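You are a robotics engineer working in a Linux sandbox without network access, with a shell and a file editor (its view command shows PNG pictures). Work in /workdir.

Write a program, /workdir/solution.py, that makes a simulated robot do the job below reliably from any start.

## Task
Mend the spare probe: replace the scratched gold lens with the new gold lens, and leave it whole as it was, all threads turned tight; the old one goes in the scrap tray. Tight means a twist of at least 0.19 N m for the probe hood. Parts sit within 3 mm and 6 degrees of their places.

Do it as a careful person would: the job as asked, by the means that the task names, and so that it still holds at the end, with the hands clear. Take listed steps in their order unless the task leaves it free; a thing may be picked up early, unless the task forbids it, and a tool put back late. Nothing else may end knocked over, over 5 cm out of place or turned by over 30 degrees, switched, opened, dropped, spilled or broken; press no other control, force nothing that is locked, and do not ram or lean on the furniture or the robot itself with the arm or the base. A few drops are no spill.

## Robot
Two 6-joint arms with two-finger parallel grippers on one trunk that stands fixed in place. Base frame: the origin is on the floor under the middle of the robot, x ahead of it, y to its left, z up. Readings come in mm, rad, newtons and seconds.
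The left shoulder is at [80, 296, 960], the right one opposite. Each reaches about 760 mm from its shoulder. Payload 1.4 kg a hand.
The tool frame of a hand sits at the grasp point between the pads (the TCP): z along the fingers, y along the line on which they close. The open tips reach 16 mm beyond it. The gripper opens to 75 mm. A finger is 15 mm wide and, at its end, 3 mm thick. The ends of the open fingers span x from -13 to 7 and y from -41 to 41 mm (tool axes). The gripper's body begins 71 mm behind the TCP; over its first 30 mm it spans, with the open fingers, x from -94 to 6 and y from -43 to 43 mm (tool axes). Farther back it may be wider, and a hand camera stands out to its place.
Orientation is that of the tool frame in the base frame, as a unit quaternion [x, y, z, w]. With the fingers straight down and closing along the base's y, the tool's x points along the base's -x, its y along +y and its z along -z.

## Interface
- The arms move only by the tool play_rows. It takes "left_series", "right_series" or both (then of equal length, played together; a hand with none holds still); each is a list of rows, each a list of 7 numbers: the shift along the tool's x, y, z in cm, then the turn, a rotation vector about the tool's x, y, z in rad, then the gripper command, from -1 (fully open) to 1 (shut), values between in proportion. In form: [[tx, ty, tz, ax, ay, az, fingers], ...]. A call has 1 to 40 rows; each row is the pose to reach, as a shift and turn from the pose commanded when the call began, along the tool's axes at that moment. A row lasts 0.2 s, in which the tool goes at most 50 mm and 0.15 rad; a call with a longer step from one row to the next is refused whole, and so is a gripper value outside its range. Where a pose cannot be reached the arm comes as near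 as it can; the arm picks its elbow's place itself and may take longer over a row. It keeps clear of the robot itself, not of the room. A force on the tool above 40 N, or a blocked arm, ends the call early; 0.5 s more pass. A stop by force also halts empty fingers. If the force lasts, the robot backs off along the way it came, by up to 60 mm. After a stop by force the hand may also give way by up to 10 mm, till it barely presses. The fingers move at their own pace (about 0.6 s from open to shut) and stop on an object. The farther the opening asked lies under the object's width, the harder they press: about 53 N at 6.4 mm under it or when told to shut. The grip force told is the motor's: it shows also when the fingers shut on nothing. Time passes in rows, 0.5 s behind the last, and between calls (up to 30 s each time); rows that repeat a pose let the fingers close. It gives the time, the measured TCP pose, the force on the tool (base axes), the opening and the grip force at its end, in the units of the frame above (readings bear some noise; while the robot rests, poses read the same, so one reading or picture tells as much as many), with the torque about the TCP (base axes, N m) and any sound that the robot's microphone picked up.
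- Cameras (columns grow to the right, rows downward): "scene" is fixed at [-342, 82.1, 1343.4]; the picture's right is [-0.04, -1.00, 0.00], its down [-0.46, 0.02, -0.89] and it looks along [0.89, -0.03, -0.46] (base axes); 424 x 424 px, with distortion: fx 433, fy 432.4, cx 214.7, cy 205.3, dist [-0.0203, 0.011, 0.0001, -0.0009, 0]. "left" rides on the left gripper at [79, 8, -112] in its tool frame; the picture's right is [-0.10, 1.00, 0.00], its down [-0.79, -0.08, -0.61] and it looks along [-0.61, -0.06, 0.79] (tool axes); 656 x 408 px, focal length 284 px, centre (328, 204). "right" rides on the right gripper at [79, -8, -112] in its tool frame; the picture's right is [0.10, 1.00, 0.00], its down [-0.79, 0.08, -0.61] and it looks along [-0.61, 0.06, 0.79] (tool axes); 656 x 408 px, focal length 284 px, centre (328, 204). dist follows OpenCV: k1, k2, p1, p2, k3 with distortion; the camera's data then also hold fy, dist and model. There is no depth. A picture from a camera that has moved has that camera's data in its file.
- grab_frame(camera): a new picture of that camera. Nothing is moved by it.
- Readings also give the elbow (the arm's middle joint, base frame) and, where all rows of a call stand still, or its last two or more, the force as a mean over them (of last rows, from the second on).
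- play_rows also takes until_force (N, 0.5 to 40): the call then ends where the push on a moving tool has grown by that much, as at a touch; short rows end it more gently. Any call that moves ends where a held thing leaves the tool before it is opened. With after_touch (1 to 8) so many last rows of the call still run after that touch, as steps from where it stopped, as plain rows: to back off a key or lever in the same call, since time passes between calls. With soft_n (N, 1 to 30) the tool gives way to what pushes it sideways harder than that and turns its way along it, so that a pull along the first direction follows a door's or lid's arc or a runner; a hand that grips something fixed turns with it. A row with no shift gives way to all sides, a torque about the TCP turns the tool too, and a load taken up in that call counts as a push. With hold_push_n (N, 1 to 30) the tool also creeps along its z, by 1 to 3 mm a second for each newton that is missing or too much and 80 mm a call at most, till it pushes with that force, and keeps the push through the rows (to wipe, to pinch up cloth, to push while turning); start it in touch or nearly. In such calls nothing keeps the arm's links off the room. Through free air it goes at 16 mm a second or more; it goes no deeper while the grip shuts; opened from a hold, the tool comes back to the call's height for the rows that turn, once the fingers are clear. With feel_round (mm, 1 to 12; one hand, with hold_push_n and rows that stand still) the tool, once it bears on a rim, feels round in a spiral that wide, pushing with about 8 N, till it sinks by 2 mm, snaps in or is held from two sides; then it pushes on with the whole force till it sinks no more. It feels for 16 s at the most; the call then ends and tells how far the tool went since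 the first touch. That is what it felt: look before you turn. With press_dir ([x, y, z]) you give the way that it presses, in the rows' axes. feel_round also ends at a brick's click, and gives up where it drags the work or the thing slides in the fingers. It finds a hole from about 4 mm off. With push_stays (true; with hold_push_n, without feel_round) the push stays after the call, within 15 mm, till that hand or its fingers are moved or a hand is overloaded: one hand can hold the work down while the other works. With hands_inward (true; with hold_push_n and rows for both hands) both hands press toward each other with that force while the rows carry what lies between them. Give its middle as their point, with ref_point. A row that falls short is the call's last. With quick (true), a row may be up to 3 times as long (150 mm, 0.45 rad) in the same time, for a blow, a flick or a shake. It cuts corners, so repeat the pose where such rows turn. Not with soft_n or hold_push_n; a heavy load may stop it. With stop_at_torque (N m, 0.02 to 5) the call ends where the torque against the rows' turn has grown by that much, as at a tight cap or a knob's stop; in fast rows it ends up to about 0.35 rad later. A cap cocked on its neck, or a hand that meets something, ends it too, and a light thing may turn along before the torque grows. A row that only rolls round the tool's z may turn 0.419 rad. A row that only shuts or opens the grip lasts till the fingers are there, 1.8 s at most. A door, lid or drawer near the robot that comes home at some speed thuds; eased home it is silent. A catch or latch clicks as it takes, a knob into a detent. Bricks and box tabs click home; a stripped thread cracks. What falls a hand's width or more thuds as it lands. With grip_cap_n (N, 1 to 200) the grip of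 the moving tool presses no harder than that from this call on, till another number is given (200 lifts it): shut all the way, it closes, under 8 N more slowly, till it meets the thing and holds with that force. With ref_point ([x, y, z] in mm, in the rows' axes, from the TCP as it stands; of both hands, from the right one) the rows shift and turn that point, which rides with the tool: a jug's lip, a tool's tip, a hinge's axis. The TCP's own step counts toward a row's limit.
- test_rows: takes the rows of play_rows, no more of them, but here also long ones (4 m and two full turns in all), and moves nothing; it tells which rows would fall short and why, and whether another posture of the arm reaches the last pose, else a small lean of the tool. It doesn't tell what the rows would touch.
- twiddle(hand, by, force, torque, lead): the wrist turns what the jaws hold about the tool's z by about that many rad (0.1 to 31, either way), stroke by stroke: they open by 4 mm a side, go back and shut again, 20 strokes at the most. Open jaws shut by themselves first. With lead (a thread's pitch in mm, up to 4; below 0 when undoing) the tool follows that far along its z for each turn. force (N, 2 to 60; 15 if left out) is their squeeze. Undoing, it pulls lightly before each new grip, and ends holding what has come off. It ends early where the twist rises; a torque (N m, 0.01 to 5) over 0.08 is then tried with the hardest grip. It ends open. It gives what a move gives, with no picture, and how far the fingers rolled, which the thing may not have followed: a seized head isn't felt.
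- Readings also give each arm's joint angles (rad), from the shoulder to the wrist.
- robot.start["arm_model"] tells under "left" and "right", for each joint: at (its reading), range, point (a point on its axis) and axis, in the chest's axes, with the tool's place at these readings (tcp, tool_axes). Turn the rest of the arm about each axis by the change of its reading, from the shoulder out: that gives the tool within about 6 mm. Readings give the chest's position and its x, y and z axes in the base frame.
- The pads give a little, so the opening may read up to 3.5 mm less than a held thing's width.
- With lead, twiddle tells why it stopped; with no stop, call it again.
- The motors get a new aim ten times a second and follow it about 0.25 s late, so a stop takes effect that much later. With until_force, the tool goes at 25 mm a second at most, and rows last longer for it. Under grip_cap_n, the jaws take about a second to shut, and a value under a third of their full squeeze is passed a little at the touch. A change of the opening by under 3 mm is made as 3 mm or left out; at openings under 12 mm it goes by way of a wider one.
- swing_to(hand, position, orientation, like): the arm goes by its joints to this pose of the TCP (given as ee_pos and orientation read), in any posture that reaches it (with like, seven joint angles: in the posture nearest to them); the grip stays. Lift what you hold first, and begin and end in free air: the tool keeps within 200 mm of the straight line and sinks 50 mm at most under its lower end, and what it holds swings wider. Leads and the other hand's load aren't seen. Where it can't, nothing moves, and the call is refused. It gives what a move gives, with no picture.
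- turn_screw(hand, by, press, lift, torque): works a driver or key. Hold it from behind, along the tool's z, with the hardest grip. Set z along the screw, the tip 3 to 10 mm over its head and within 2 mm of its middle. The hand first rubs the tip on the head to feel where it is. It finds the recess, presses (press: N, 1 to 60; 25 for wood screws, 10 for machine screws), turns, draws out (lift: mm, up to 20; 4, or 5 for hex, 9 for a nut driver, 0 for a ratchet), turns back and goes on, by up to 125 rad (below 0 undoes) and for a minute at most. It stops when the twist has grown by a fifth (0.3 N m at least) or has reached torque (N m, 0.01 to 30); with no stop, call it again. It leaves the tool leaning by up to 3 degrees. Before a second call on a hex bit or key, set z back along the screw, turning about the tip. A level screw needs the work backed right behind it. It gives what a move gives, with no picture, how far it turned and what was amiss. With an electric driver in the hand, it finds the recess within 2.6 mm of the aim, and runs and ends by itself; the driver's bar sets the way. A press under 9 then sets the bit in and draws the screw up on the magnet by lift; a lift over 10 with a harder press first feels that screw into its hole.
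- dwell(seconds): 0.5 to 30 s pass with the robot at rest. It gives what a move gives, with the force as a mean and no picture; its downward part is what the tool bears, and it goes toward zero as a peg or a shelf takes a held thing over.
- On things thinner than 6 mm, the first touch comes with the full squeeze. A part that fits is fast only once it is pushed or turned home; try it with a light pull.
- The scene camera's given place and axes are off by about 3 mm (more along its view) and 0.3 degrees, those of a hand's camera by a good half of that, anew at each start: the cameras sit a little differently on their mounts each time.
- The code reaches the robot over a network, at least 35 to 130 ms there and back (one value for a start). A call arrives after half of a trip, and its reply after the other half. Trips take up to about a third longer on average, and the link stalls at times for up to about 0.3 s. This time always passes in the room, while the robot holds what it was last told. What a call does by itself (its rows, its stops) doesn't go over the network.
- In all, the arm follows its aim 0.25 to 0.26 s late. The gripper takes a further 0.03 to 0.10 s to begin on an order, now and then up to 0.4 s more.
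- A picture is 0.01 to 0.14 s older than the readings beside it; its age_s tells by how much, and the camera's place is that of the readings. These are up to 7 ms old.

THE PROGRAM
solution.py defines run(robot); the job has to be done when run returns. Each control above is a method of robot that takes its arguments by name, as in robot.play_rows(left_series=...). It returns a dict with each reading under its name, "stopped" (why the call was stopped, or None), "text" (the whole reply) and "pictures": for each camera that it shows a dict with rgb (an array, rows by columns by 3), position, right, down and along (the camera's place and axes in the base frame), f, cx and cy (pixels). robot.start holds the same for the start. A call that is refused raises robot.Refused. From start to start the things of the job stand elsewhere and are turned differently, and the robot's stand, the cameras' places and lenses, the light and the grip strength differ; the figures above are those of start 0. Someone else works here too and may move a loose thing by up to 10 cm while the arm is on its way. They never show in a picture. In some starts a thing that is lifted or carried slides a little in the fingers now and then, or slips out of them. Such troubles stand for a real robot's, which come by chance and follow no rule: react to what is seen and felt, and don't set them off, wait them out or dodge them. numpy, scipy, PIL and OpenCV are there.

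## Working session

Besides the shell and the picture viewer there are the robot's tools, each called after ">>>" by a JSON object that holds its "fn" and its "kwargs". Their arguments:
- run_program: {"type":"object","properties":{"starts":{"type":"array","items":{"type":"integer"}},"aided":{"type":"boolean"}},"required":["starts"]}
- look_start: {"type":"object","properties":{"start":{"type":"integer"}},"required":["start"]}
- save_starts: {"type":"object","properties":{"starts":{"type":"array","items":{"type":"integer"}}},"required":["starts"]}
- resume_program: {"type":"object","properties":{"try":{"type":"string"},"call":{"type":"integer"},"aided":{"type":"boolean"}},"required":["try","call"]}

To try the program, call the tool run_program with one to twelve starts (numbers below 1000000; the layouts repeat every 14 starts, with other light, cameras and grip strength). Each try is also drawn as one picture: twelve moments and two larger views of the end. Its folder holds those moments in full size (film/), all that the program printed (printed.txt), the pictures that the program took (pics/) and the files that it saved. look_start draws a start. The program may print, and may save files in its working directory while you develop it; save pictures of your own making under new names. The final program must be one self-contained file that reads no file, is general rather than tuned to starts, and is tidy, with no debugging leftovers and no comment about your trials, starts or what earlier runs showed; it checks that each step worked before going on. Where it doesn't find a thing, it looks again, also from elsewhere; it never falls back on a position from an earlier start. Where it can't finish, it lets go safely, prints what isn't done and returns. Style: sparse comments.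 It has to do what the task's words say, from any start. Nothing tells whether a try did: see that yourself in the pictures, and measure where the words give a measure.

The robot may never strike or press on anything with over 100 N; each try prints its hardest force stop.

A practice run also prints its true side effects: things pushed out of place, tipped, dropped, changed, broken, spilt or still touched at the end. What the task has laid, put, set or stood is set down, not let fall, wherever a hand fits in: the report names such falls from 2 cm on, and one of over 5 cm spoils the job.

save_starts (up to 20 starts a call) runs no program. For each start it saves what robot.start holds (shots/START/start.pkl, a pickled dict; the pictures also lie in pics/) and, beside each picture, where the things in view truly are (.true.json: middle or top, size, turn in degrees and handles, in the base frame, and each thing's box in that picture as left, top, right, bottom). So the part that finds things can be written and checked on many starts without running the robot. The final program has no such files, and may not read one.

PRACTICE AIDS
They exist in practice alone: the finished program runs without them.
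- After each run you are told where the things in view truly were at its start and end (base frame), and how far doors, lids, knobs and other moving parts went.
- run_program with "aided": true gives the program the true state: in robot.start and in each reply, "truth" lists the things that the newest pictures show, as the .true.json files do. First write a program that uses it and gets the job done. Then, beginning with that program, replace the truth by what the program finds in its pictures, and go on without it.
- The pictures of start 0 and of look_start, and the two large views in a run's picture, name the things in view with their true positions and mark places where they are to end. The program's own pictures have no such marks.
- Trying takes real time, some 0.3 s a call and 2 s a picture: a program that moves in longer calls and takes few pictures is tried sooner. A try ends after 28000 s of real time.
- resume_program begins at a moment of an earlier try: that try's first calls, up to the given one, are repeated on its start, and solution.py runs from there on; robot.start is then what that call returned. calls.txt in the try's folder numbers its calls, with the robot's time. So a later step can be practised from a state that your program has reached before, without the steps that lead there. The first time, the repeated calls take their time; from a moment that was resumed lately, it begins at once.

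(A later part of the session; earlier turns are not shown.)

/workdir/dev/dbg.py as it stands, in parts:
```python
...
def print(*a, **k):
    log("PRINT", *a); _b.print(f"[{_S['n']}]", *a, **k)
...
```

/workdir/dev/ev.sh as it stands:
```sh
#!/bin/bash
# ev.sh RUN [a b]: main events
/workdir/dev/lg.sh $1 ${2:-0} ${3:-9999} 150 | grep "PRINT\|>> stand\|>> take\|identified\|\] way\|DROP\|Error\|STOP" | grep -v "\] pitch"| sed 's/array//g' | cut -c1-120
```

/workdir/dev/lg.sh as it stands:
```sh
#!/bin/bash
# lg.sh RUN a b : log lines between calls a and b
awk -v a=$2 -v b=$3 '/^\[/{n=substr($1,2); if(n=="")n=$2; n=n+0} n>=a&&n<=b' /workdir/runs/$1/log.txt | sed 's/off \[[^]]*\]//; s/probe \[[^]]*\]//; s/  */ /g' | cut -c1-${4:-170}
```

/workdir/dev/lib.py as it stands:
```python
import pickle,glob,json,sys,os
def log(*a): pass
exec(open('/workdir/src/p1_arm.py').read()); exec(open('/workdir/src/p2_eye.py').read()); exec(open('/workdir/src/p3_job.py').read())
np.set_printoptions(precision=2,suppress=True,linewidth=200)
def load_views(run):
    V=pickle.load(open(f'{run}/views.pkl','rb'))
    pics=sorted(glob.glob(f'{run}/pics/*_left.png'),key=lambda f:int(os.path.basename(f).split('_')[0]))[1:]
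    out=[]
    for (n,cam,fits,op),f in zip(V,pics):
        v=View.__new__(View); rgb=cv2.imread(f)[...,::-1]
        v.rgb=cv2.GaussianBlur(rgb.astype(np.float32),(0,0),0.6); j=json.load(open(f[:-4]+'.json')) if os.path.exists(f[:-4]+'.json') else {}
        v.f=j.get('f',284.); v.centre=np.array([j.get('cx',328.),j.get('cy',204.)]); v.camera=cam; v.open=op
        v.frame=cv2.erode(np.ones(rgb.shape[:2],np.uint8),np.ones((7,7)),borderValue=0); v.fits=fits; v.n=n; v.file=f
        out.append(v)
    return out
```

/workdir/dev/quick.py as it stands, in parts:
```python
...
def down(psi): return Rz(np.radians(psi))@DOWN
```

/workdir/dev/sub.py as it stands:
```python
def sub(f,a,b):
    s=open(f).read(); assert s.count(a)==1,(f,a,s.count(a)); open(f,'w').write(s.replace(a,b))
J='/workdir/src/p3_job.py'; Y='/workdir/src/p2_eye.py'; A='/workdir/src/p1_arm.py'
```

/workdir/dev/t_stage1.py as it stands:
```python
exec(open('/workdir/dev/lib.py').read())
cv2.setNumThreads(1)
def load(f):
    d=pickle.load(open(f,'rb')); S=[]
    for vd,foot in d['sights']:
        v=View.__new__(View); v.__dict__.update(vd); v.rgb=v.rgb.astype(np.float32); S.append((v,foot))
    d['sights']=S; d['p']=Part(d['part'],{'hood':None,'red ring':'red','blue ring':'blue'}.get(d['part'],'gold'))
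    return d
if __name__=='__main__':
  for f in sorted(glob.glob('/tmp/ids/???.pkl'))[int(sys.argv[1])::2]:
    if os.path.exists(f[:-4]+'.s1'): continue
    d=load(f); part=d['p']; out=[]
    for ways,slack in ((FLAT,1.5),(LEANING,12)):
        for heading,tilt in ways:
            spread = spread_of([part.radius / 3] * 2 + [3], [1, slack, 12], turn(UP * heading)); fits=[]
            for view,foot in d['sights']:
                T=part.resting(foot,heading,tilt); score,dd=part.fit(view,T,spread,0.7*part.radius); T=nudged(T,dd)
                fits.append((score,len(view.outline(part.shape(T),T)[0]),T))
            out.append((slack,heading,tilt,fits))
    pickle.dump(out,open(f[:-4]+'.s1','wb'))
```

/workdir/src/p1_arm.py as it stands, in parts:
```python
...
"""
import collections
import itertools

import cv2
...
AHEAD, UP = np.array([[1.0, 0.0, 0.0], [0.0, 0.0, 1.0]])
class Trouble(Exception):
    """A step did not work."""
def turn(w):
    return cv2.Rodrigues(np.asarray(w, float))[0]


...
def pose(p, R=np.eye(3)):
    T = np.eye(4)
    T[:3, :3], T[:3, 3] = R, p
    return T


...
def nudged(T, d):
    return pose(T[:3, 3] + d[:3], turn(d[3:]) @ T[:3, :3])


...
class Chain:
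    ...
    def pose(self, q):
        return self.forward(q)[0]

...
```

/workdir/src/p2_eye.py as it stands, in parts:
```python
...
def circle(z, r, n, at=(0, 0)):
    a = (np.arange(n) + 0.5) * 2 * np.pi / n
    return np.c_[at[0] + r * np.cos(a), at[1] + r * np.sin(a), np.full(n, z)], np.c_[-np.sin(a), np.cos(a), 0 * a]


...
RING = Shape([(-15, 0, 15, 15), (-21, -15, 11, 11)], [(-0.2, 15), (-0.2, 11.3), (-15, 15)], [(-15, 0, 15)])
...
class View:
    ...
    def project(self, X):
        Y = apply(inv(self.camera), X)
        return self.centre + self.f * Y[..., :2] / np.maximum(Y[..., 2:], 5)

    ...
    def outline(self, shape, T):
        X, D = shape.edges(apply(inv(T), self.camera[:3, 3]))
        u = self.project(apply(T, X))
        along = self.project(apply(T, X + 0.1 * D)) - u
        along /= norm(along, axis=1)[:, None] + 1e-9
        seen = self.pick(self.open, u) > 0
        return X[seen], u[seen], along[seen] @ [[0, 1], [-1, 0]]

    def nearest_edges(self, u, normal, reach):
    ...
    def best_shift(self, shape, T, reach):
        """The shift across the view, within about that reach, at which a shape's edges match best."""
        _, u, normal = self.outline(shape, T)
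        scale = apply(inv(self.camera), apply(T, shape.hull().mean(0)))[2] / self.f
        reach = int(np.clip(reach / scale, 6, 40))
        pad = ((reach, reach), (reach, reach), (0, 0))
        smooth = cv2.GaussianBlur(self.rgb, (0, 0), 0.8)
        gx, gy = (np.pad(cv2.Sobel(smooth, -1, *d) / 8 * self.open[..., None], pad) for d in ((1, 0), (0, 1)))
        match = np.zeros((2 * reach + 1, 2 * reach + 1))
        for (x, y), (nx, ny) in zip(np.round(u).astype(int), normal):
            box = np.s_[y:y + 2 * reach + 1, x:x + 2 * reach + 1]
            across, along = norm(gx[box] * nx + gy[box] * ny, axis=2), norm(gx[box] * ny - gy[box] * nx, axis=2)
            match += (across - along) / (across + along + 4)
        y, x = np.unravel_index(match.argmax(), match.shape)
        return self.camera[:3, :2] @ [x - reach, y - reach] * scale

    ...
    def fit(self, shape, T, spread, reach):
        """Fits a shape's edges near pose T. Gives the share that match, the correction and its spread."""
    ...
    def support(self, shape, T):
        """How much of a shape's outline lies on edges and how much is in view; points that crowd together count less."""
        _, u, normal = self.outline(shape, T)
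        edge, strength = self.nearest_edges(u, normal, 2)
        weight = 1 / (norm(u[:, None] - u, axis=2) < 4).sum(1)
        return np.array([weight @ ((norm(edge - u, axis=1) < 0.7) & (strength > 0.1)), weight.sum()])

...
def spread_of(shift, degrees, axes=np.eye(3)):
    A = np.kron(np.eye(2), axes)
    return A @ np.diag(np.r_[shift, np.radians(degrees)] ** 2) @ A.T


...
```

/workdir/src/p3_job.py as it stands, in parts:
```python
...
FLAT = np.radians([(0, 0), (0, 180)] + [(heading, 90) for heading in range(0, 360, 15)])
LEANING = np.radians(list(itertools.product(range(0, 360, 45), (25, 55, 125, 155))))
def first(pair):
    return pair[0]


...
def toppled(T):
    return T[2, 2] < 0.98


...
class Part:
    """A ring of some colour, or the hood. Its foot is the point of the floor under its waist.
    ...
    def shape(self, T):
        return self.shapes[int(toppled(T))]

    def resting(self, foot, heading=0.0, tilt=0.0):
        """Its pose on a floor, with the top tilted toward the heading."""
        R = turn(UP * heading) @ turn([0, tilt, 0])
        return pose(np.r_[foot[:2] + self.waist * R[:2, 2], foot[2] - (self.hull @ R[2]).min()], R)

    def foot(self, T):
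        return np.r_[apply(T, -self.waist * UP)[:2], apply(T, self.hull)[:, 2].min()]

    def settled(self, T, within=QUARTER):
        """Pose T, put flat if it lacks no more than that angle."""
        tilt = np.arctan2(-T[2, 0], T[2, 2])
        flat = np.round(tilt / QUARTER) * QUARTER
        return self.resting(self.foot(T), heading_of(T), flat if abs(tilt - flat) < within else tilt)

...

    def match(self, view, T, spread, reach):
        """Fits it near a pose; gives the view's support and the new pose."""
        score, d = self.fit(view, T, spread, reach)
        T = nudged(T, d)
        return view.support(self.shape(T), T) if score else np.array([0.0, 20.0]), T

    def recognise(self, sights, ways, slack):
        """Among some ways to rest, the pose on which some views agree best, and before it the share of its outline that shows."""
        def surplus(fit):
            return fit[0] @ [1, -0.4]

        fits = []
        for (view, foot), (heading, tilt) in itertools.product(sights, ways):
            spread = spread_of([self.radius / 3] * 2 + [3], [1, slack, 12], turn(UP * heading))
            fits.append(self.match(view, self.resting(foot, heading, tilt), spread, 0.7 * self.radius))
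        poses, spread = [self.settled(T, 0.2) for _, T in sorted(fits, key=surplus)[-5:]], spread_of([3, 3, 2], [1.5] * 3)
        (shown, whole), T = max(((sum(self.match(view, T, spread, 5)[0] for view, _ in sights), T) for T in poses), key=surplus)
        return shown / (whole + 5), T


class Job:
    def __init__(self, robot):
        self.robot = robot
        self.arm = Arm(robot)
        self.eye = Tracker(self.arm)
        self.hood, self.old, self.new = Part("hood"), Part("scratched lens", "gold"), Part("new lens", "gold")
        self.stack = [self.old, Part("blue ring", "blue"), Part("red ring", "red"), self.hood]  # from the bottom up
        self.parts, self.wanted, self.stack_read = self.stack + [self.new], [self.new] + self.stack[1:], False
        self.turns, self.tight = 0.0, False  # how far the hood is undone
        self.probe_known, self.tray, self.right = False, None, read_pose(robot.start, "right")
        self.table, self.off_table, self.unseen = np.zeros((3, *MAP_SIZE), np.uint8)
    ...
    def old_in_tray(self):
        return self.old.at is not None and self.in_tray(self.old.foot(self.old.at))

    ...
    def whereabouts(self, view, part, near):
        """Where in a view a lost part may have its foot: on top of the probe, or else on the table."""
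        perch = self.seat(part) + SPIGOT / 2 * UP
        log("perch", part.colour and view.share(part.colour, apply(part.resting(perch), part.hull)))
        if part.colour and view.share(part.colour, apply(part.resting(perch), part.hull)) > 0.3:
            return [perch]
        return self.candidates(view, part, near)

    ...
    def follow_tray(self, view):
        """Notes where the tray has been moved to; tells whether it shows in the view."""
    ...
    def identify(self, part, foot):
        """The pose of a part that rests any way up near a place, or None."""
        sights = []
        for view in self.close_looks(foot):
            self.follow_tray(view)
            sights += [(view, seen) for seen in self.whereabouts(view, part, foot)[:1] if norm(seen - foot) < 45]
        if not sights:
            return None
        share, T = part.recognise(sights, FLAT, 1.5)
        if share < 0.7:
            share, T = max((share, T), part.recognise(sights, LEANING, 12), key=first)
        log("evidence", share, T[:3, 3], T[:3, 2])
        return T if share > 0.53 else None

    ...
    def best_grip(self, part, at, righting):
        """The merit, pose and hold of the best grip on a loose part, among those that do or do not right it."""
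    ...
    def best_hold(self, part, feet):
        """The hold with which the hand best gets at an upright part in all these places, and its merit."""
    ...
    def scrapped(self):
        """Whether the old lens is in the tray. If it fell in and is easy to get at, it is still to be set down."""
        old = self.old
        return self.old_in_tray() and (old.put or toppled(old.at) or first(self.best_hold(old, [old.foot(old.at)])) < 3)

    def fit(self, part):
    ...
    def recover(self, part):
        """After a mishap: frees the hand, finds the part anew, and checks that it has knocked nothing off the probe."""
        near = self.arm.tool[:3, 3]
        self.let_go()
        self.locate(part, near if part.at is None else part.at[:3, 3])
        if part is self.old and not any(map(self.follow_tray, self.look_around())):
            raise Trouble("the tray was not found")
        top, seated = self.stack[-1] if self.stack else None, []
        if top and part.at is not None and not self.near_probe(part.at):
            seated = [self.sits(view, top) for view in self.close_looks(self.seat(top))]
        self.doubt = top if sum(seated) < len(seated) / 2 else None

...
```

```bash
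cd /workdir; dev/lg.sh 053_start378 125 205 230 | grep -v "sits\|tray\|perch" | head -90
```

```text
[ 128 286.0] look 13 ['0.92', '0.92', '0.88'] held [ 0.3 0.8 201.7] lean [-0.4 0.7] hold [-12.2 0.6 -20.9] 15.3 
 T probe hood: [443.0, 159.0, 908.0] z[876.0, 941.0] tilt 1 yaw 135.0 
 T red stop ring: [441.0, 159.0, 849.0] z[839.0, 860.0] tilt 0 yaw -45.0 
 T blue lens: [441.0, 159.0, 834.0] z[824.0, 845.0] tilt 0 yaw -45.0 
 T scratched gold lens: [442.0, 159.0, 819.0] z[809.0, 830.0] tilt 0 yaw -45.0
[ 128 286.0] >> set_down [348. 100. 740.]
[ 130 290.3] DROP hood [-64.9 -46.5 213.1]
[ 131 292.4] PRINT Mishap: DEV drop hood.
[ 131 292.4] >> let_go
[ 134 296.8] >> locate hood [379.8 115.6 929.6]
[ 135 296.8] look 14 ['0.87'] 
 T probe hood: [452.0, 618.0, 22.0] z[-6.0, 50.0] tilt 90 yaw 90.0
[ 135 296.8] cands hood
[ 138 301.8] look 15 ['0.91'] 
[ 138 301.8] cands hood
[ 140 304.8] look 16 ['0.93'] 
[ 140 304.8] cands hood [748. 124. 740.]
[ 142 308.0] look 17 ['0.94'] 
[ 142 308.0] cands hood
[ 144 311.7] look 18 ['0.00'] 
[ 144 311.7] cands hood
[ 146 316.3] look 19 ['0.91'] 
[ 146 316.3] cands hood
[ 148 319.3] look 20 ['0.92'] 
[ 148 319.3] cands hood [181.8 119.3 740. ] [744. 128. 740.]
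[ 148 319.3] bent 1.0 [0, 8, 8, 12, 12, 12, 8, 8, 8, 8, 4, 0, 0, 0]
[ 150 323.1] look 21 ['0.93'] 
[ 150 323.1] cands hood [397.4 371.1 740. ] [216. 376. 740.]
[ 152 325.8] look 22 ['0.92'] 
[ 152 325.8] cands hood
[ 154 333.1] look 23 ['0.88'] 
[ 154 333.1] cands hood [196. 185.1 740. ] [224. 380. 740.] [736. 124. 740.]
[ 156 340.8] look 24 ['0.90'] 
[ 156 340.8] cands hood [220. 372. 740.]
[ 158 345.5] look 25 ['0.89'] 
[ 158 345.5] cands hood [700. 116. 740.]
[ 160 350.9] look 26 ['0.00'] 
[ 160 350.9] cands hood
[ 160 350.9] votes [220. 372. 740.] 3 of 10
[ 162 359.0] STOP play_rows None | t: 359.0 left_ee_pos: [221.3, 364.1, 883.7] left_orientation: [-0.211, 0.976, 0.019, 0.045] left_ft_force: [2.7, 0.5, 1.4] left_ft_torque: [0.02, 0.07, 0.07] left_gripper_width: 20.5 left_grasp_f
[ 163 359.0] look 27 ['0.85'] 
[ 163 359.0] cands hood [208. 384. 740.]
[ 163 359.0] bent 1.0 [0, 4, 8, 8, 8, 4, 0, 0, 0, 0, 0, 0, 0]
[ 165 362.7] look 28 ['0.00'] 
[ 165 362.7] cands hood [208. 384. 740.] [387.5 380.7 740. ]
[ 165 362.7] bent 1.0 [0, 0, 0, 0, 12, 20, 32, 40, 48, 52, 56, 60, 60, 60, 56, 52, 48, 48, 44, 40, 32, 24, 12, 0]
[ 167 368.5] look 29 ['0.89'] 
[ 167 368.5] cands hood [208. 392. 740.] [386.6 393.4 740. ]
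[ 167 368.5] evidence 0.43 [229.9 406.4 752.7] [0.7 0.7 0. ]
[ 167 368.5] identified hood [220. 372. 740.] None
[ 167 368.5] votes [736. 124. 740.] 3 of 7
[ 168 389.4] identified hood [736. 124. 740.] None
[ 168 389.4] votes [196. 185.1 740. ] 1 of 4
[ 170 393.7] STOP play_rows None | t: 393.7 left_ee_pos: [200.7, 211.1, 876.2] left_orientation: [0.351, 0.935, -0.011, 0.043] left_ft_force: [0.4, 2.2, 0.1] left_ft_torque: [-0.08, 0.36, -0.29] left_gripper_width: 20.5 left_grasp
[ 171 393.7] look 30 ['0.86'] 
[ 171 393.7] cands hood
[ 171 393.7] bent 1.0 [0, 8, 12, 16, 20, 20, 20, 20, 16, 16, 16, 12, 12, 8, 0]
[ 173 397.7] look 31 ['0.85'] 
[ 173 397.7] cands hood
[ 173 397.7] bent 1.0 [0, 8, 16, 20, 20, 20, 24, 24, 28, 28, 24, 20, 16, 12, 4, 0, 0, 0, 0, 0, 0, 0, 0, 0, 0]
[ 174 401.0] STOP play_rows None | t: 401.0 left_ee_pos: [196.4, 196.8, 882.7] left_orientation: [0.208, 0.978, 0.001, 0.032] left_ft_force: [2.3, -1.1, -0.2] left_ft_torque: [0.01, -0.07, 0.06] left_gripper_width: 20.5 left_grasp
[ 175 401.0] look 32 ['0.65'] 
[ 175 401.0] cands hood [382.9 374.1 740. ]
[ 175 401.0] identified hood [196. 185.1 740. ] None
[ 175 401.0] votes [181.8 119.3 740. ] 1 of 3
[ 177 403.9] STOP play_rows None | t: 403.9 left_ee_pos: [178.1, 148.6, 857.9] left_orientation: [0.376, 0.926, -0.019, 0.028] left_ft_force: [-0.2, 2.3, 0.2] left_ft_torque: [0.06, -0.01, 0.01] left_gripper_width: 20.5 left_grasp
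[ 178 403.9] look 33 ['0.89'] 
[ 178 403.9] cands hood [732. 140. 740.]
[ 178 403.9] bent 1.0 [0, 8, 12, 12, 16, 16, 16, 12, 12, 8, 8, 4, 0]
[ 180 407.8] look 34 ['0.00'] 
[ 180 407.8] cands hood
[ 180 407.8] bent 1.0 [0, 4, 4, 8, 12, 12, 12, 8, 4, 0, 0, 0, 0, 0, 0, 0, 0, 0, 0, 0, 0, 0, 0, 0]
[ 181 409.2] STOP play_rows None | t: 409.2 left_ee_pos: [172.8, 120.3, 839.1] left_orientation: [-0.036, 0.999, -0.004, 0.023] left_ft_force: [-1.5, 0.7, 0.6] left_ft_torque: [0.07, 0.01, 0.04] left_gripper_width: 20.5 left_grasp
[ 182 409.2] look 35 ['0.00'] 
[ 182 409.2] cands hood [366.2 350.7 740. ]
[ 182 409.2] identified hood [181.8 119.3 740. ] None
[ 182 409.2] votes [397.4 371.1 740. ] 1 of 2
[ 184 410.9] STOP play_rows None | t: 410.9 left_ee_pos: [172.8, 120.6, 839.2] left_orientation: [-0.03, 0.999, -0.004, 0.023] left_ft_force: [-1.3, 1.8, 1.0] left_ft_torque: [0.06, 0.0, -0.02] left_gripper_width: 20.5 left_grasp_
[ 185 410.9] look 36 ['0.00'] 
[ 185 410.9] cands hood [364.5 352.2 740. ]
[ 187 416.3] look 37 ['0.00'] 
[ 187 416.3] cands hood [473.2 293.6 740. ]
[ 187 416.3] bent -1.0 [0, 0, 0, 0, 0, 8, 12, 20, 20, 24, 24, 28, 32, 28, 32, 32, 32, 32, 32, 28, 28, 28, 24, 16, 16, 4, 0]
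[ 189 422.7] look 38 ['0.89'] 
[ 189 422.7] cands hood
[ 189 422.7] evidence 0.55 [370.6 340.3 750.4] [-0.4 -0.3 -0.9]
[ 189 422.7] identified hood [397.4 371.1 740. ] (array([370.6, 340.3, 750.4]), array([-0.4, -0.3, -0.9]))
[ 190 429.0] bent -1.0 [0, 4, 12, 8, 12, 8, 0, 0, 0, 0, 0, 0, 0, 0, 0, 0, 0, 0, 0, 0]
[ 192 433.9] look 39 ['0.90'] 
[ 194 438.3] look 40 ['0.86'] 
```

```bash
cd /workdir; dev/lg.sh 053_start370 318 412 200 | grep -v "sits\|perch\|bent\|look [0-9]* \[.0.[0-9]*.\] $" | sed 's/array//g'| head -100
```

```text
[ 321 635.0] look 55 ['0.77', '0.78', '0.83'] held [ 0.6 0.1 113.1] lean [-0.1 -0.1] hold [-4.6 0. 9.7] 31.5 
 T scratched gold lens: [513.0, 159.0, 843.0] z[832.0, 854.0] tilt 1 yaw -46.0
[ 321 635.0] >> set_down [535. -44.9 743. ]
[ 322 637.5] STOP play_rows stopped in row 5 (left hand): the held thing left the tool; the commanded pose is now the measured one | t: 637.5 left_ee_pos: [504.6, 162.2, 871.3] left_orientation: [0.08
[ 323 639.8] PRINT Mishap: it slipped out of the fingers.
[ 323 639.8] >> let_go
[ 325 643.4] >> locate scratched lens [508.5 175.6 871.6]
 T scratched gold lens: [512.0, 159.0, 819.0] z[809.0, 830.0] tilt 0 yaw -43.0
[ 351 697.5] cands scratched lens
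[ 351 697.5] votes [515.7 174. 811.7] 12 of 12
[ 354 703.9] tray 1.0 (([522.7, -47. ]), 69)
[ 356 707.7] tray 0.0 False
[ 358 714.0] tray 0.25 (([513.1, -40.4]), -28)
[ 358 714.0] cands scratched lens [513.5 122.7 740. ]
[ 358 714.0] evidence 0.52 [502.5 174.4 827.6] [-1. -0.1 0. ]
[ 358 714.0] identified scratched lens [515.7 174. 811.7] None
[ 358 714.0] PRINT Mishap: the scratched lens was not found.
[ 358 714.0] >> let_go
[ 361 724.5] >> locate scratched lens [513.9 177.6 909.2]
[ 387 778.1] cands scratched lens
[ 387 778.1] votes [515.5 174.2 811.7] 12 of 12
[ 390 784.5] tray 1.0 (([522.4, -46.4]), 69)
[ 392 788.3] tray 0.0 False
[ 394 794.5] tray 0.25 (([513.1, -38.9]), -27)
[ 394 794.5] cands scratched lens [513.4 123.3 740. ]
[ 394 794.5] evidence 0.55 [514.7 175. 814.4] [ 0. -0. -1.]
[ 394 794.5] identified scratched lens [515.5 174.2 811.7] (([514.7, 175. , 814.4]), ([ 0., -0., -1.]))
[ 397 804.6] tray 1.0 (([523.8, -42.6]), 67)
[ 397 804.6] >> stand_up scratched lens
[ 397 804.6] spot scratched lens (np.float64(6.694199073937239), ([288., 280., 740.]))
[ 397 804.6] way True 12.0 6.69 [288. 280. 740.] -138.0
[ 400 813.1] refit scratched lens 0.44 col 0.58 [514.7 175. 814.4] (([520. , 172.9, 808.6]), ([-0., 0., -1.]))
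[ 404 818.3] refit scratched lens 0.42 col 0.49 [520. 172.9 808.6] None
[ 404 818.3] PRINT Mishap: the scratched lens is not where it was.
[ 404 818.3] >> let_go
[ 407 823.1] >> locate scratched lens [514.7 175. 814.4]
```

```bash
cd /workdir; cat > /tmp/q.py <<'EOF'
exec(open('/workdir/dev/lib.py').read())
V={v.n:v for v in load_views('runs/053_start370')}
p=Part('x','gold'); foot=np.array([515.7,174.,811.7]); ims=[]
for n in (354,356,358):
    v=V[n]
    for z in (0,-3):
        T=p.resting(foot+z*UP); sup,U=p.match(v,T,spread_of([5,5,3],[1,1.5,12]),10); print(n,z,sup,sup[0]/sup[1],U[:3,3],p.fit(v,T,spread_of([5,5,3],[1,1.5,12]),10)[0])
    im=cv2.resize(np.clip(v.rgb[...,::-1]*1.4,0,255).astype(np.uint8),None,fx=4,fy=4,interpolation=cv2.INTER_CUBIC); im0=im.copy()
    for x,y in v.outline(RING,U)[1]: cv2.circle(im,(int(4*x+1.5),int(4*y+1.5)),1,(0,255,0),-1)
    u=(4*v.project(foot)).astype(int)
    ims.append(np.vstack([np.pad(i,((200,200),(200,200),(0,0)))[u[1]:u[1]+400,u[0]:u[0]+400] for i in (im0,im)]))
cv2.imwrite('view/m.png',np.hstack(ims))
EOF
python3 /tmp/q.py
```

```text
354 0 [13.45 13.45] 1.0000000000000004 [513.37 175.32 831.95] 1.0
354 -3 [12.83 12.83] 1.0 [514.46 174.95 830.61] 1.0
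356 0 [ 0. 20.] 0.0 [513.89 172.5  834.25] 0.0
356 -3 [ 0. 20.] 0.0 [515.7 174.  829.7] 0.0
358 0 [ 0. 20.] 0.0 [515.58 174.26 829.75] 0.0
358 -3 [ 0. 20.] 0.0 [515.7 174.  829.7] 0.0
```

View /workdir/view/m.png

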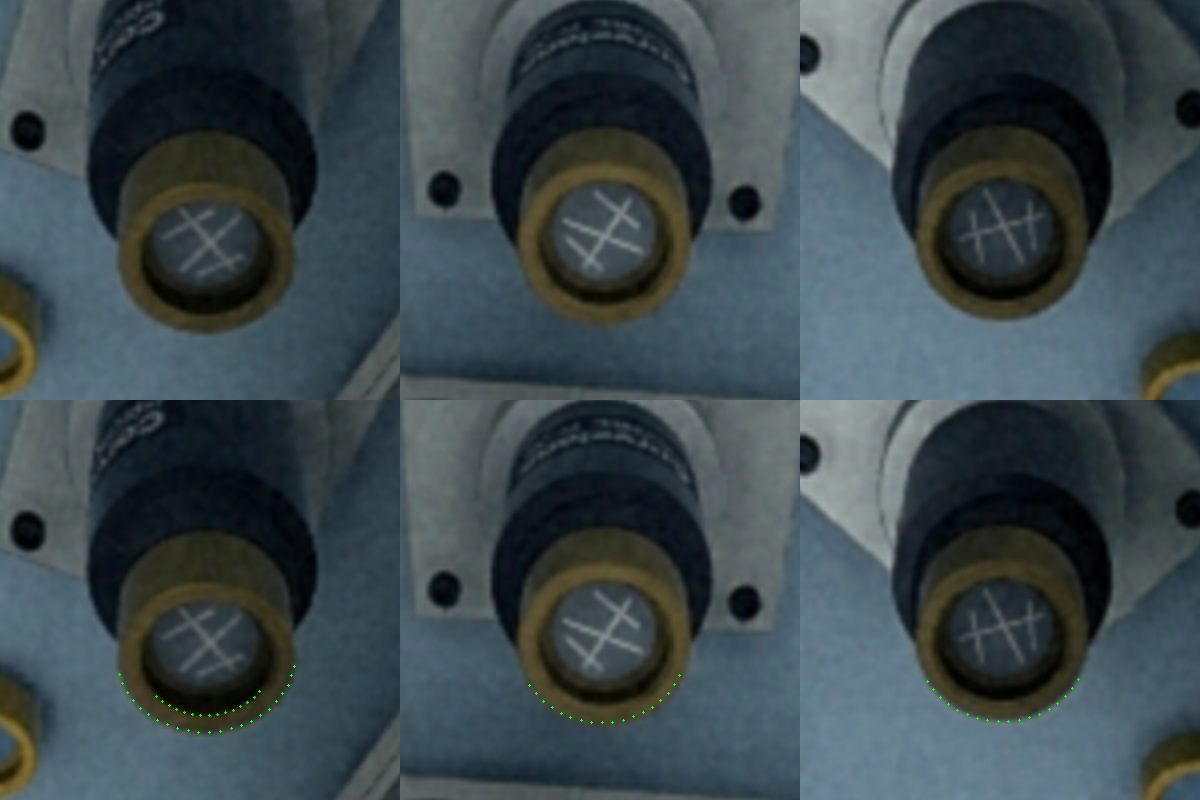

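```bash
cd /workdir; dev/ev.sh 053_start376 420 700; dev/lg.sh 053_start376 420 700 200 | grep  "T scr\|evidence\|refit scr" | sed 's/array//g'| head -50; dev/ev.sh 053_start376 1000 1200;  dev/lg.sh 053_start376 1000 1200 200 | grep  "T probe\|evidence\|refit hood" | sed 's/array//g'| head -50
```

```text
[ 425 769.0] DROP scratched lens [ 3. -0.6 126.3]
[ 426 771.1] PRINT Mishap: DEV drop scratched lens.
[ 462 844.1] identified scratched lens [410.2 119.3 811.7] None
[ 462 844.1] PRINT Mishap: the scratched lens was not found.
[ 498 923.7] identified scratched lens [410.2 119.4 811.7] (([410.6, 121.6, 815.1]), ([-0., 0., -1.]))
[ 501 935.3] >> stand_up scratched lens
[ 501 935.3] way True 12.0 6.69 [300. 304. 740.] -138.0
[ 504 943.0] PRINT Mishap: the scratched lens is not where it was.
[ 540 1016.1] identified scratched lens [410.2 119.4 811.7] (([413.9, 120.1, 818.9]), ([ 0.4, 0.1, -0.9]))
[ 543 1025.7] >> stand_up scratched lens
[ 543 1025.7] way True 6.97 6.69 [336. 316. 740.] 141.64
[ 584 1095.3] PRINT Mishap: the scratched lens is not as it was put.
[ 620 1172.4] identified scratched lens [339.5 347. 740. ] (([338.2, 348.5, 761.1]), ([0., 0., 1.]))
[ 623 1191.2] >> take scratched lens [317.4 52.2 743. ]
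[ 626 1197.1] PRINT Mishap: the scratched lens is not where it was.
[ 662 1271.4] identified scratched lens [302.9 302.4 740. ] (([302.9, 300.2, 762.1]), ([0., 0., 1.]))
[ 665 1282.7] >> take scratched lens [318. 51.7 743. ]
[ 682 1310.2] STOP play_rows stopped in row 8 (left hand): the held thing left the tool; the commanded pose is now the m
[ 683 1312.2] PRINT Mishap: it slipped out of the fingers.
 T scratched gold lens: [407.0, 124.0, 845.0] z[834.0, 855.0] tilt 0 yaw -44.0
 T scratched gold lens: [406.0, 124.0, 819.0] z[809.0, 830.0] tilt 0 yaw -44.0
[ 462 844.1] evidence 0.45 [411.7 125.9 822.4] [ 0.4 0.5 -0.8]
[ 498 923.7] evidence 0.54 [410.6 121.6 815.1] [-0. 0. -1.]
[ 504 943.0] refit scratched lens 0.43 col 0.7 [410.6 121.6 815.1] None
[ 540 1016.1] evidence 0.59 [413.9 120.1 818.9] [ 0.4 0.1 -0.9]
[ 546 1039.7] refit scratched lens 0.72 col 0.64 [413.9 120.1 818.9] (([414.3, 121.3, 818. ]), ([ 0.3, 0.1, -0.9]))
[ 550 1044.8] refit scratched lens 0.74 col 0.63 [414.3 121.3 818. ] (([414.2, 121.4, 817.2]), ([ 0.3, 0.1, -0.9]))
[ 554 1049.7] refit scratched lens 0.74 col 0.63 [414.2 121.4 817.2] (([414.8, 121.3, 815.9]), ([ 0.3, 0.1, -0.9]))
 T scratched gold lens: [409.0, 123.0, 845.0] z[834.0, 855.0] tilt 1 yaw -44.0
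 T scratched gold lens: [330.0, 322.0, 788.0] z[766.0, 811.0] tilt 66 yaw 6.0
 T scratched gold lens: [332.0, 351.0, 750.0] z[740.0, 761.0] tilt 0 yaw 18.0
[ 584 1095.3] refit scratched lens 0.34 col 0.5 [336.5 326.9 754.9] None
 T scratched gold lens: [306.0, 313.0, 750.0] z[740.0, 761.0] tilt 0 yaw 17.0
[ 620 1172.4] evidence 0.6 [338.2 348.5 761.1] [0. 0. 1.]
 T scratched gold lens: [298.0, 302.0, 750.0] z[740.0, 761.0] tilt 0 yaw 16.0
[ 626 1197.1] refit scratched lens 0.01 col 0.0 [338.2 348.5 761.1] None
[ 662 1271.4] evidence 0.76 [302.9 300.2 762.1] [0. 0. 1.]
[ 668 1289.8] refit scratched lens 0.87 col 0.53 [302.9 300.2 762.1] (([305.5, 300.1, 761.2]), ([0., 0., 1.]))
[ 673 1296.3] refit scratched lens 0.87 col 0.49 [305.5 300.1 761.2] (([305.1, 298.9, 761.1]), ([0., 0., 1.]))
[ 678 1302.7] refit scratched lens 0.88 col 0.48 [305.1 298.9 761.1] (([305.6, 298.7, 761. ]), ([0., 0., 1.]))
 T scratched gold lens: [308.0, 309.0, 750.0] z[740.0, 761.0] tilt 0 yaw 28.0
[1004 1847.8] DROP hood [ 48.7 43.6 212.4]
[1005 1849.9] PRINT Mishap: DEV drop hood.
[1041 1924.1] identified hood [440. 292. 740.] (([418.4, 315.7, 760.7]), ([-0.9, 0.4, 0. ]))
[1048 1959.2] >> stand_up hood
[1048 1959.2] way True 11.44 6.63 [336. 220. 740.] -48.0
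[1084 2016.2] >> take hood [410.4 119.4 808.6]
[1104 2045.5] PRINT Mishap: the hood is not seen in the fingers.
[1159 2152.9] identified hood [490.3 194.7 740. ] (([491.5, 197. , 804.5]), ([0., 0., 1.]))
[1167 2179.6] >> take hood [410.7 119.5 808.6]
[1192 2219.2] STOP play_rows stopped in row 11 (left hand): the held thing left the tool; the commanded pose is now the 
[1193 2221.3] PRINT Mishap: it slipped out of the fingers.
 T probe hood: [474.0, 212.0, 794.0] z[761.0, 826.0] tilt 0 yaw 153.0
 T probe hood: [442.0, 307.0, 762.0] z[738.0, 786.0] tilt 90 yaw 66.0
[1041 1924.1] evidence 0.69 [418.4 315.7 760.7] [-0.9 0.4 0. ]
[1051 1965.1] refit hood 0.7 col [418.4 315.7 760.7] (([417.5, 318.9, 760.6]), ([-0.9, 0.4, 0. ]))
[1055 1970.8] refit hood 0.73 col [417.5 318.9 760.6] (([416.6, 318.4, 760.2]), ([-0.9, 0.4, 0. ]))
[1060 1977.3] refit hood 0.68 col [416.6 318.4 760.2] (([416.3, 317.4, 760.6]), ([-0.9, 0.4, 0. ]))
 T probe hood: [439.0, 305.0, 786.0] z[760.0, 812.0] tilt 90 yaw 65.0
 T probe hood: [335.0, 224.0, 807.0] z[771.0, 844.0] tilt 12 yaw 142.0
 T probe hood: [337.0, 232.0, 772.0] z[740.0, 805.0] tilt 0 yaw 142.0
[1084 2016.2] refit hood 0.99 col [336. 219.7 804.8] (([339.9, 227.8, 805.2]), ([0., 0., 1.]))
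[1089 2024.5] refit hood 0.83 col [339.9 227.8 805.2] (([340.5, 228.5, 804.2]), ([0., 0., 1.]))
[1093 2030.1] refit hood 0.94 col [340.5 228.5 804.2] (([341. , 227.7, 804.4]), ([0., 0., 1.]))
[1099 2038.0] refit hood 0.93 col [341. 227.7 804.4] (([340.5, 226.9, 804.3]), ([0., 0., 1.]))
 T probe hood: [335.0, 232.0, 775.0] z[742.0, 808.0] tilt 1 yaw 136.0
 T probe hood: [483.0, 199.0, 785.0] z[752.0, 818.0] tilt 1 yaw 122.0
 T probe hood: [486.0, 199.0, 772.0] z[740.0, 805.0] tilt 0 yaw 122.0
[1125 2079.2] refit hood 0.91 col [492.4 194.2 804.8] (([490.9, 194. , 805.6]), ([0., 0., 1.]))
[1159 2152.9] evidence 0.89 [491.5 197. 804.5] [0. 0. 1.]
[1171 2187.1] refit hood 0.9 col [491.5 197. 804.5] (([490.9, 196.3, 804. ]), ([0., 0., 1.]))
[1175 2192.9] refit hood 0.93 col [490.9 196.3 804. ] (([490.9, 196.2, 804.2]), ([0., 0., 1.]))
[1180 2199.3] refit hood 0.92 col [490.9 196.2 804.2] (([490.9, 195.1, 804.3]), ([0., 0., 1.]))
 T probe hood: [486.0, 200.0, 793.0] z[760.0, 825.0] tilt 0 yaw 122.0
 T probe hood: [566.0, 140.0, 762.0] z[737.0, 787.0] tilt 90 yaw 164.0
```

```bash
cd /workdir; dev/ev.sh 053_start374 370 860; dev/lg.sh 053_start374 370 415 200 | grep  "T gold\|evidence\|refit new" | sed 's/array//g'| head -50; dev/lg.sh 053_start374 505 560 200 | grep  -v "sits\|bent\|perch\|cands" | sed 's/array//g'| head -30; dev/lg.sh 053_start374 790 875 200 | grep  "T red\|evidence\|refit red\|lowered" | sed 's/array//g'| head -50
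```

```text
[ 371 705.9] DROP new lens [-27.8 -28.7 130.3]
[ 372 708.0] PRINT Mishap: DEV drop new lens.
[ 408 785.4] identified new lens [410.1 89.5 740. ] (([401.7, 90.5, 758.7]), ([0., 0., 1.]))
[ 408 785.4] >> take new lens [461.1 122. 808.7]
[ 411 799.2] PRINT Mishap: the new lens is not where it was.
[ 449 879.2] identified new lens [331.6 106.2 740. ] (([328.9, 106.7, 760.6]), ([0., 0., 1.]))
[ 449 879.2] >> take new lens [461. 122. 808.7]
[ 495 953.0] >> take blue ring [461. 122. 823.7]
[ 521 993.0] PRINT Mishap: the blue ring is not seen in the fingers.
[ 577 1105.2] identified blue ring [361.6 63.2 740. ] (([361.6, 63.4, 740.5]), ([ 0., -0., -1.]))
[ 586 1131.3] >> stand_up blue ring
[ 586 1131.3] way True 12.0 6.81 [288. 124. 740.] -138.0
[ 620 1189.8] >> stand_up blue ring
[ 620 1189.8] way True 6.53 6.69 [348. 64. 740.] -48.0
[ 665 1262.3] >> take blue ring [461. 121.9 823.7]
[ 739 1375.9] >> take red ring [461. 121.9 838.7]
[ 766 1417.0] DROP red ring [ -36.5 -144.4 78. ]
[ 767 1419.2] PRINT Mishap: DEV drop red ring.
[ 803 1494.1] identified red ring [459.6 -41. 740. ] (([465. , -45.9, 739. ]), ([ 0., -0., -1.]))
[ 810 1516.4] >> stand_up red ring
[ 810 1516.4] way True 12.0 7.95 [288. 112. 740.] -138.0
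[ 841 1572.4] PRINT Mishap: the red ring is not as it was put.
 T gold lens: [418.0, 93.0, 750.0] z[740.0, 761.0] tilt 0 yaw -90.0
[ 408 785.4] evidence 0.91 [401.7 90.5 758.7] [0. 0. 1.]
 T gold lens: [346.0, 108.0, 750.0] z[740.0, 761.0] tilt 0 yaw -91.0
[ 411 799.2] refit new lens 0.27 col 0.0 [401.7 90.5 758.7] None
[ 505 969.0] look 103 [] 
[ 505 969.0] refit blue ring 0.18 col 0.0 [406.5 227.5 756.1] None
[ 509 974.1] look 104 [] 
[ 509 974.1] refit blue ring 0.2 col 0.0 [406.5 227.5 756.1] None
[ 521 993.0] look 105 ['0.34', '0.40', '0.30', '0.35'] held [-49.1 103.4 45.6] lean [-1.5 0.1] hold [-3.7 -0. 7.1] 16.1 
 T probe hood: [389.0, 207.0, 772.0] z[740.0, 805.0] tilt 0 yaw 149.0 
 T blue lens: [428.0, 225.0, 778.0] z[767.0, 789.0] tilt 179 yaw 155.0
[ 521 993.0] PRINT Mishap: the blue ring is not seen in the fingers.
[ 521 993.0] >> let_go
[ 521 993.0] spot blue ring (np.float64(12.0), ([360., 64., 740.]))
[ 521 993.0] >> set_down [360. 64. 740.]
[ 526 1004.7] look 106 ['0.60', '0.52'] held [-103.8 -55.2 51.4] lean [ 0.3 -0.3] hold [-3.1 -0.3 9.7] 15.9 
 T blue lens: [374.0, 67.0, 788.0] z[777.0, 798.0] tilt 179 yaw 84.0
[ 526 1004.7] tray 0.0 False
[ 538 1024.9] lowered [ 0.1 -1.1 -7.2]
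[ 538 1024.9] >> release
[ 542 1029.0] look 107 [] 
[ 542 1029.0] refit blue ring 0.75 col 0.75 [361. 63.3 761. ] (([360.9, 62.5, 756.4]), ([0., 0., 1.]))
[ 542 1029.0] >> locate blue ring [360.9 62.5 756.4]
[ 543 1029.0] look 108 ['0.80'] 
[ 548 1039.7] look 109 ['0.93'] 
[ 550 1042.8] look 110 ['0.94'] 
[ 552 1046.1] look 111 ['0.96'] 
[ 554 1049.8] look 112 ['0.98'] 
[ 556 1054.5] look 113 ['0.97'] 
[ 558 1057.6] look 114 ['0.98'] 
[ 560 1061.5] look 115 ['0.96'] 
[ 803 1494.1] evidence 0.82 [465. -45.9 739. ] [ 0. -0. -1.]
[ 814 1531.6] refit red ring 0.64 col 0.61 [465. -45.9 739. ] (([467. , -49.1, 740.7]), ([ 0., -0., -1.]))
[ 818 1537.0] refit red ring 0.7 col 0.2 [467. -49.1 740.7] (([463.5, -48.9, 742.5]), ([ 0., -0., -1.]))
[ 820 1538.8] refit red ring 0.74 col 0.19 [463.5 -48.9 742.5] (([463.1, -49.5, 742.8]), ([ 0., -0., -1.]))
 T red stop ring: [482.0, -45.0, 776.0] z[766.0, 787.0] tilt 180 yaw -177.0
 T red stop ring: [309.0, 105.0, 786.0] z[763.0, 809.0] tilt 101 yaw 160.0
[ 837 1568.3] lowered [0.8 1.3 0.8]
 T red stop ring: [297.0, 89.0, 750.0] z[740.0, 761.0] tilt 0 yaw -174.0
[ 841 1572.4] refit red ring 0.41 col 0.08 [290.9 120.8 754.9] None
```

```bash
cd /workdir; cat > /tmp/e5.py <<'EOF'
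exec(open('/workdir/dev/sub.py').read())
sub(A,"import collections\n","import collections\nimport copy\n")
sub(Y,'''        _, u, normal = self.outline(shape, T)
        edge, strength = self.nearest_edges(u, normal, 2)
''','''        _, u, normal = self.outline(shape, T)
        if len(u) == 0:
            return np.zeros(2)
        edge, strength = self.nearest_edges(u, normal, 2)
''')
sub(J,"        return view.support(self.shape(T), T) if score else np.array([0.0, 20.0]), T","        return view.support(self.shape(T), T) * [score > 0, 1], T")
sub(J,'''    def recognise(self, sights, ways, slack):
        """Among some ways to rest, the pose on which some views agree best, and before it the share of its outline that shows."""
''','''    def recognise(self, sights, ways, slack):
        """Tries some ways to rest in views, each with its feet. Gives the share of edges that all views show, and the pose."""
''')
sub(J,'''        for (view, foot), (heading, tilt) in itertools.product(sights, ways):
            spread = spread_of([self.radius / 3] * 2 + [3], [1, slack, 12], turn(UP * heading))
            fits.append(self.match(view, self.resting(foot, heading, tilt), spread, 0.7 * self.radius))
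''','''        for (view, feet), (heading, tilt) in itertools.product(sights, ways):
            spread = spread_of([self.radius / 3] * 2 + [3], [1, slack, 12], turn(UP * heading))
            fits += [self.match(view, self.resting(foot, heading, tilt), spread, 0.7 * self.radius) for foot in feet]
''')
sub(J,'''            self.follow_tray(view)
            sights += [(view, seen) for seen in self.whereabouts(view, part, foot)[:1] if norm(seen - foot) < 45]
        if not sights:
''','''            self.follow_tray(copy.deepcopy(view))
            sights.append((view, [seen for seen in self.whereabouts(view, part, foot)[:1] if norm(seen - foot) < 45]))
        if not any(feet for _, feet in sights):
''')
sub(J,'''        """Whether the old lens is in the tray. If it fell in and is easy to get at, it is still to be set down."""
        old = self.old
        return self.old_in_tray() and (old.put or toppled(old.at) or first(self.best_hold(old, [old.foot(old.at)])) < 3)
''','''        return self.old_in_tray() and self.old.put
''')
sub(J,'''            raise Trouble("the tray was not found")
        top, seated''','''            raise Trouble("the tray was not found")
        if part is self.old and self.old_in_tray() and not part.put:  # where it fell, it stays only if the hand does not fit in
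            part.put = all(first(self.best_grip(part, part.at, righting)) < 3 for righting in (True, False))
        top, seated''')
EOF
python3 /tmp/e5.py; cat > /tmp/q.py <<'EOF'
exec(open('/workdir/dev/lib.py').read())
V={v.n:v for v in load_views('runs/053_start378')}
p=Part('hood')
S=[(V[185],[]),(V[187],[]),(V[189],[])]
S=[(V[185],[np.array([364.5,352.2,740])]),(V[187],[]),(V[189],[])]
for w,s in ((FLAT,1.5),(LEANING,12)): print(p.recognise(S,w,s)[0],p.recognise(S[:1],w,s)[0])
EOF
python3 /tmp/q.py; dev/ev.sh 053_start374 250 330;  dev/lg.sh 053_start374 250 372 200 | grep  "T blue\|T probe\|evidence\|refit blue\|lowered" | sed 's/array//g'| head -50
```

```text
0.2900276862610369 0.3929314803523748
0.3216351343886853 0.5663501870982506
[ 254 491.8] DROP blue ring [ -2.5 103.5 111.9]
[ 255 493.9] PRINT Mishap: DEV drop blue ring.
[ 291 571.0] identified blue ring [407.4 224.8 740. ] (([406.5, 227.5, 756.1]), ([0., 0., 1.]))
[ 299 594.9] >> take scratched lens [550. 55.8 743. ]
 T blue lens: [477.0, 123.0, 859.0] z[849.0, 870.0] tilt 1 yaw -44.0 
 T blue lens: [422.0, 228.0, 750.0] z[740.0, 761.0] tilt 180 yaw 155.0
[ 291 571.0] evidence 0.74 [406.5 227.5 756.1] [0. 0. 1.]
[ 342 663.0] lowered [ 1.4 -0.8 -1. ]
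```

```bash
cd /workdir; dev/lg.sh 053_start374 281 292 200 | grep -v "bent\|perch"; cat > /tmp/q.py <<'EOF'
exec(open('/workdir/dev/lib.py').read())
V={v.n:v for v in load_views('runs/053_start374')}
p=Part('x','blue'); foot=np.array([407.4,224.8,740.]); ims=[]
ns=[n for n in V if 282<n<=291]; print(ns)
for n in ns:
    v=V[n]; col=[]
    for tilt in (0,np.pi):
        T=p.resting(foot,0,tilt); sup,U=p.match(v,T,spread_of([5,5,3],[1,1.5,12]),10); print(n,tilt,sup,sup@[1,-.4],p.foot(U))
        im=cv2.resize(np.clip(v.rgb[...,::-1]*1.6,0,255).astype(np.uint8),None,fx=5,fy=5,interpolation=cv2.INTER_CUBIC)
        for x,y in v.outline(p.shape(U),U)[1]: cv2.circle(im,(int(5*x+2),int(5*y+2)),1,(0,255,0),-1)
        u=(5*v.project(foot)).astype(int)
        col.append(np.pad(im,((200,200),(200,200),(0,0)))[u[1]:u[1]+400,u[0]:u[0]+400])
    ims.append(np.vstack(col))
cv2.imwrite('view/m.png',np.hstack(ims))
EOF
python3 /tmp/q.py
```

```text
[ 282 547.6] look 43 ['0.91'] 
[ 282 547.6] cands blue ring
[ 284 553.1] look 44 ['0.00'] 
[ 284 553.1] cands blue ring
[ 284 553.1] votes [407.4 224.8 740. ] 6 of 6
[ 287 559.6] look 45 ['0.89'] 
[ 287 559.6] tray 0.25 (array([554.5, 60.9]), -24)
[ 287 559.6] cands blue ring [405. 228.7 740. ]
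[ 289 564.2] look 46 ['0.87'] 
[ 289 564.2] tray 0.44 (array([550., 58.]), 66)
[ 289 564.2] cands blue ring [407.8 226.6 740. ]
[ 291 571.0] look 47 ['0.92'] 
[ 291 571.0] tray 0.75 (array([550. , 55.8]), 59)
[ 291 571.0] cands blue ring [406.3 233.3 740. ]
[ 291 571.0] evidence 0.74 [406.5 227.5 756.1] [0. 0. 1.]
[ 291 571.0] identified blue ring [407.4 224.8 740. ] (array([406.5, 227.5, 756.1]), array([0., 0., 1.]))
[284, 287, 289, 291]
284 0 [0. 0.] 0.0 [407.4 224.8 740. ]
284 3.141592653589793 [0. 0.] 0.0 [407.4 224.8 740. ]
287 0 [22.57 27.21] 11.683434343434334 [406.55 227.46 735.02]
287 3.141592653589793 [21.74 27.32] 10.808725163725162 [406.12 227.78 742.37]
289 0 [11.34 13.12] 6.09151515151515 [405.72 226.2  737.77]
289 3.141592653589793 [ 8.08 11.62] 3.4276762126762113 [406.95 227.41 739.64]
291 0 [ 9.13 24.49] -0.6602380952380967 [405.51 229.95 739.47]
291 3.141592653589793 [22.99 29.5 ] 11.19111666111666 [407.33 224.94 737.39]
```

View /workdir/view/m.png

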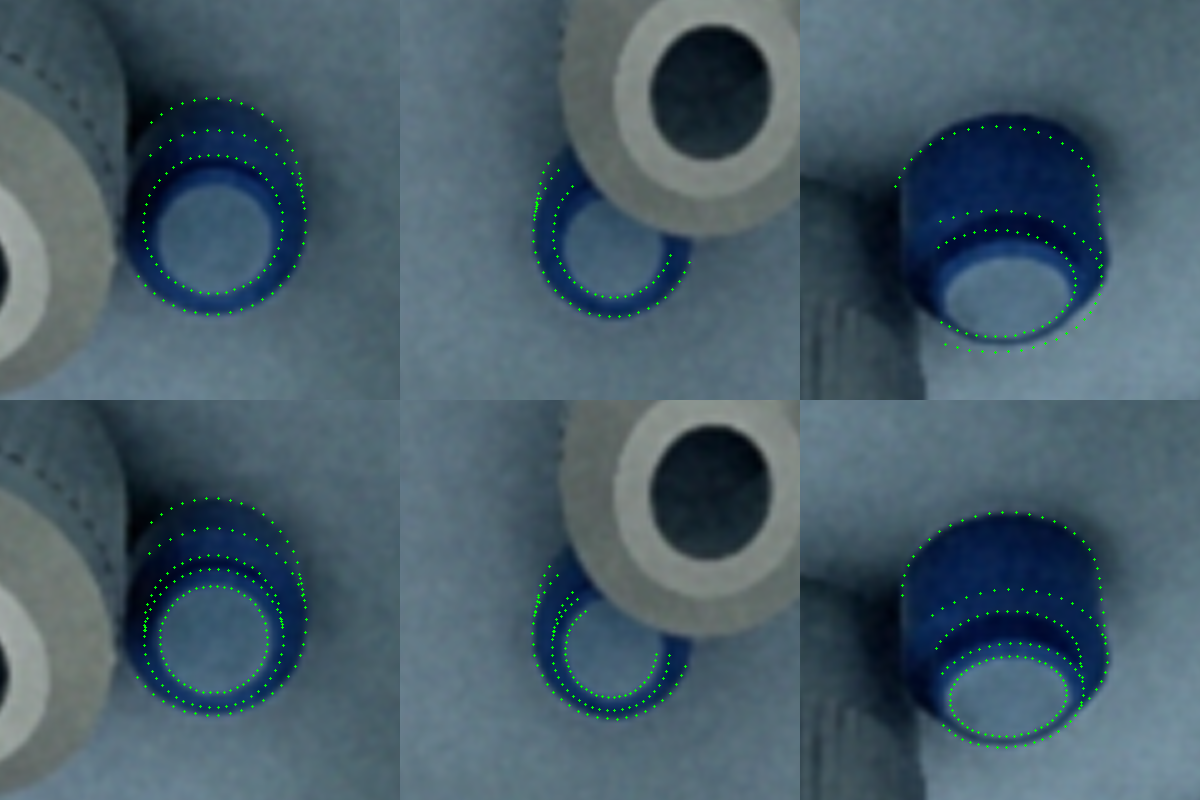

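```bash
cd /workdir; cat > /tmp/e6.py <<'EOF'
exec(open('/workdir/dev/sub.py').read())
s=open(J).read()
a=s.index("    def match(self"); b=s.index("\n\nclass Job:")
s=s[:a]+'''    def recognise(self, sights, floor, ways, slack):
        """Tries some ways to rest in views, each with its feet. Gives the share of edges that all views show, and the pose."""
        def match(view, T, spread, reach):
            score, d = self.fit(view, T, spread, reach)
            T = nudged(T, d)
            return np.r_[view.support(self.shape(T), T) * [score > 0, 1], (self.foot(T)[2] - floor) ** 2], T

        def surplus(fit):
            shown, whole, off_floor = fit[0]
            return shown - 0.4 * whole - off_floor / 8

        fits = []
        for (view, feet), (heading, tilt) in itertools.product(sights, ways):
            spread = spread_of([self.radius / 3] * 2 + [3], [1, slack, 12], turn(UP * heading))
            fits += [match(view, self.resting(foot, heading, tilt), spread, 0.7 * self.radius) for foot in feet]
        poses, spread = [self.settled(T, 0.2) for _, T in sorted(fits, key=surplus)[-5:]], spread_of([3, 3, 2], [1.5] * 3)
        (shown, whole, _), T = max(((sum(match(view, T, spread, 5)[0] for view, _ in sights), T) for T in poses), key=surplus)
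        return shown / (whole + 5), T
'''+s[b:]
s=s.replace("part.recognise(sights, FLAT","part.recognise(sights, foot[2], FLAT").replace("part.recognise(sights, LEANING","part.recognise(sights, foot[2], LEANING")
open(J,'w').write(s)
EOF
python3 /tmp/e6.py; cat > dev/t_rec.py <<'EOF'
exec(open('/workdir/dev/t_stage1.py').read().split("if __name__")[0])
for f in sorted(glob.glob('/tmp/ids/???.pkl'))[int(sys.argv[1])::2]:
    d=load(f); p=d['p']; S=[(v,[ft]) for v,ft in d['sights']]
    if norm(d['c'][:2]-d['foot'][:2])>40: continue
    sh,T=p.recognise(S,d['foot'][2],FLAT,1.5)
    if sh<.6: sh,T=max((sh,T),p.recognise(S,d['foot'][2],LEANING,12),key=first)
    off,t=int(norm(p.foot(T)[:2]-d['c'][:2])),int(np.degrees(np.arccos(np.clip(T[2,2],-1,1))))
    if sh<.6 or off>12 or abs(t-d['tilt'])>10: print(f[-7:-4],d['part'],d['tilt'],round(sh,2),off,t,round(p.foot(T)[2]-d['foot'][2],1),flush=True)
EOF
cat > /tmp/q.py <<'EOF'
exec(open('/workdir/dev/lib.py').read())
V={v.n:v for v in load_views('runs/053_start374')}
p=Part('x','blue'); foot=np.array([407.4,224.8,740.])
print(p.recognise([(V[n],[foot]) for n in (287,289,291)],740,FLAT,1.5))
EOF
python3 /tmp/q.py; (python3 dev/t_rec.py 0 > /tmp/r0.txt 2>&1 & python3 dev/t_rec.py 1 > /tmp/r1.txt 2>&1; wait) & sleep 560; cat /tmp/r0.txt /tmp/r1.txt
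```

```text
(np.float64(0.7304288382209342), array([[ -1.  ,   0.  ,   0.  , 406.12],
       [  0.  ,   1.  ,  -0.  , 227.78],
       [ -0.  ,   0.  ,  -1.  , 742.37],
       [  0.  ,   0.  ,   0.  ,   1.  ]]))
028 hood 90 0.59 1 90 0.3
112 blue ring 88 0.6 2 90 -2.2
160 red ring 90 0.59 2 90 -1.3
047 hood 90 0.6 2 90 -0.9
049 hood 90 0.58 3 90 1.6
071 hood 113 0.36 7 53 -2.4
113 blue ring 45 0.7 9 90 -2.0
```

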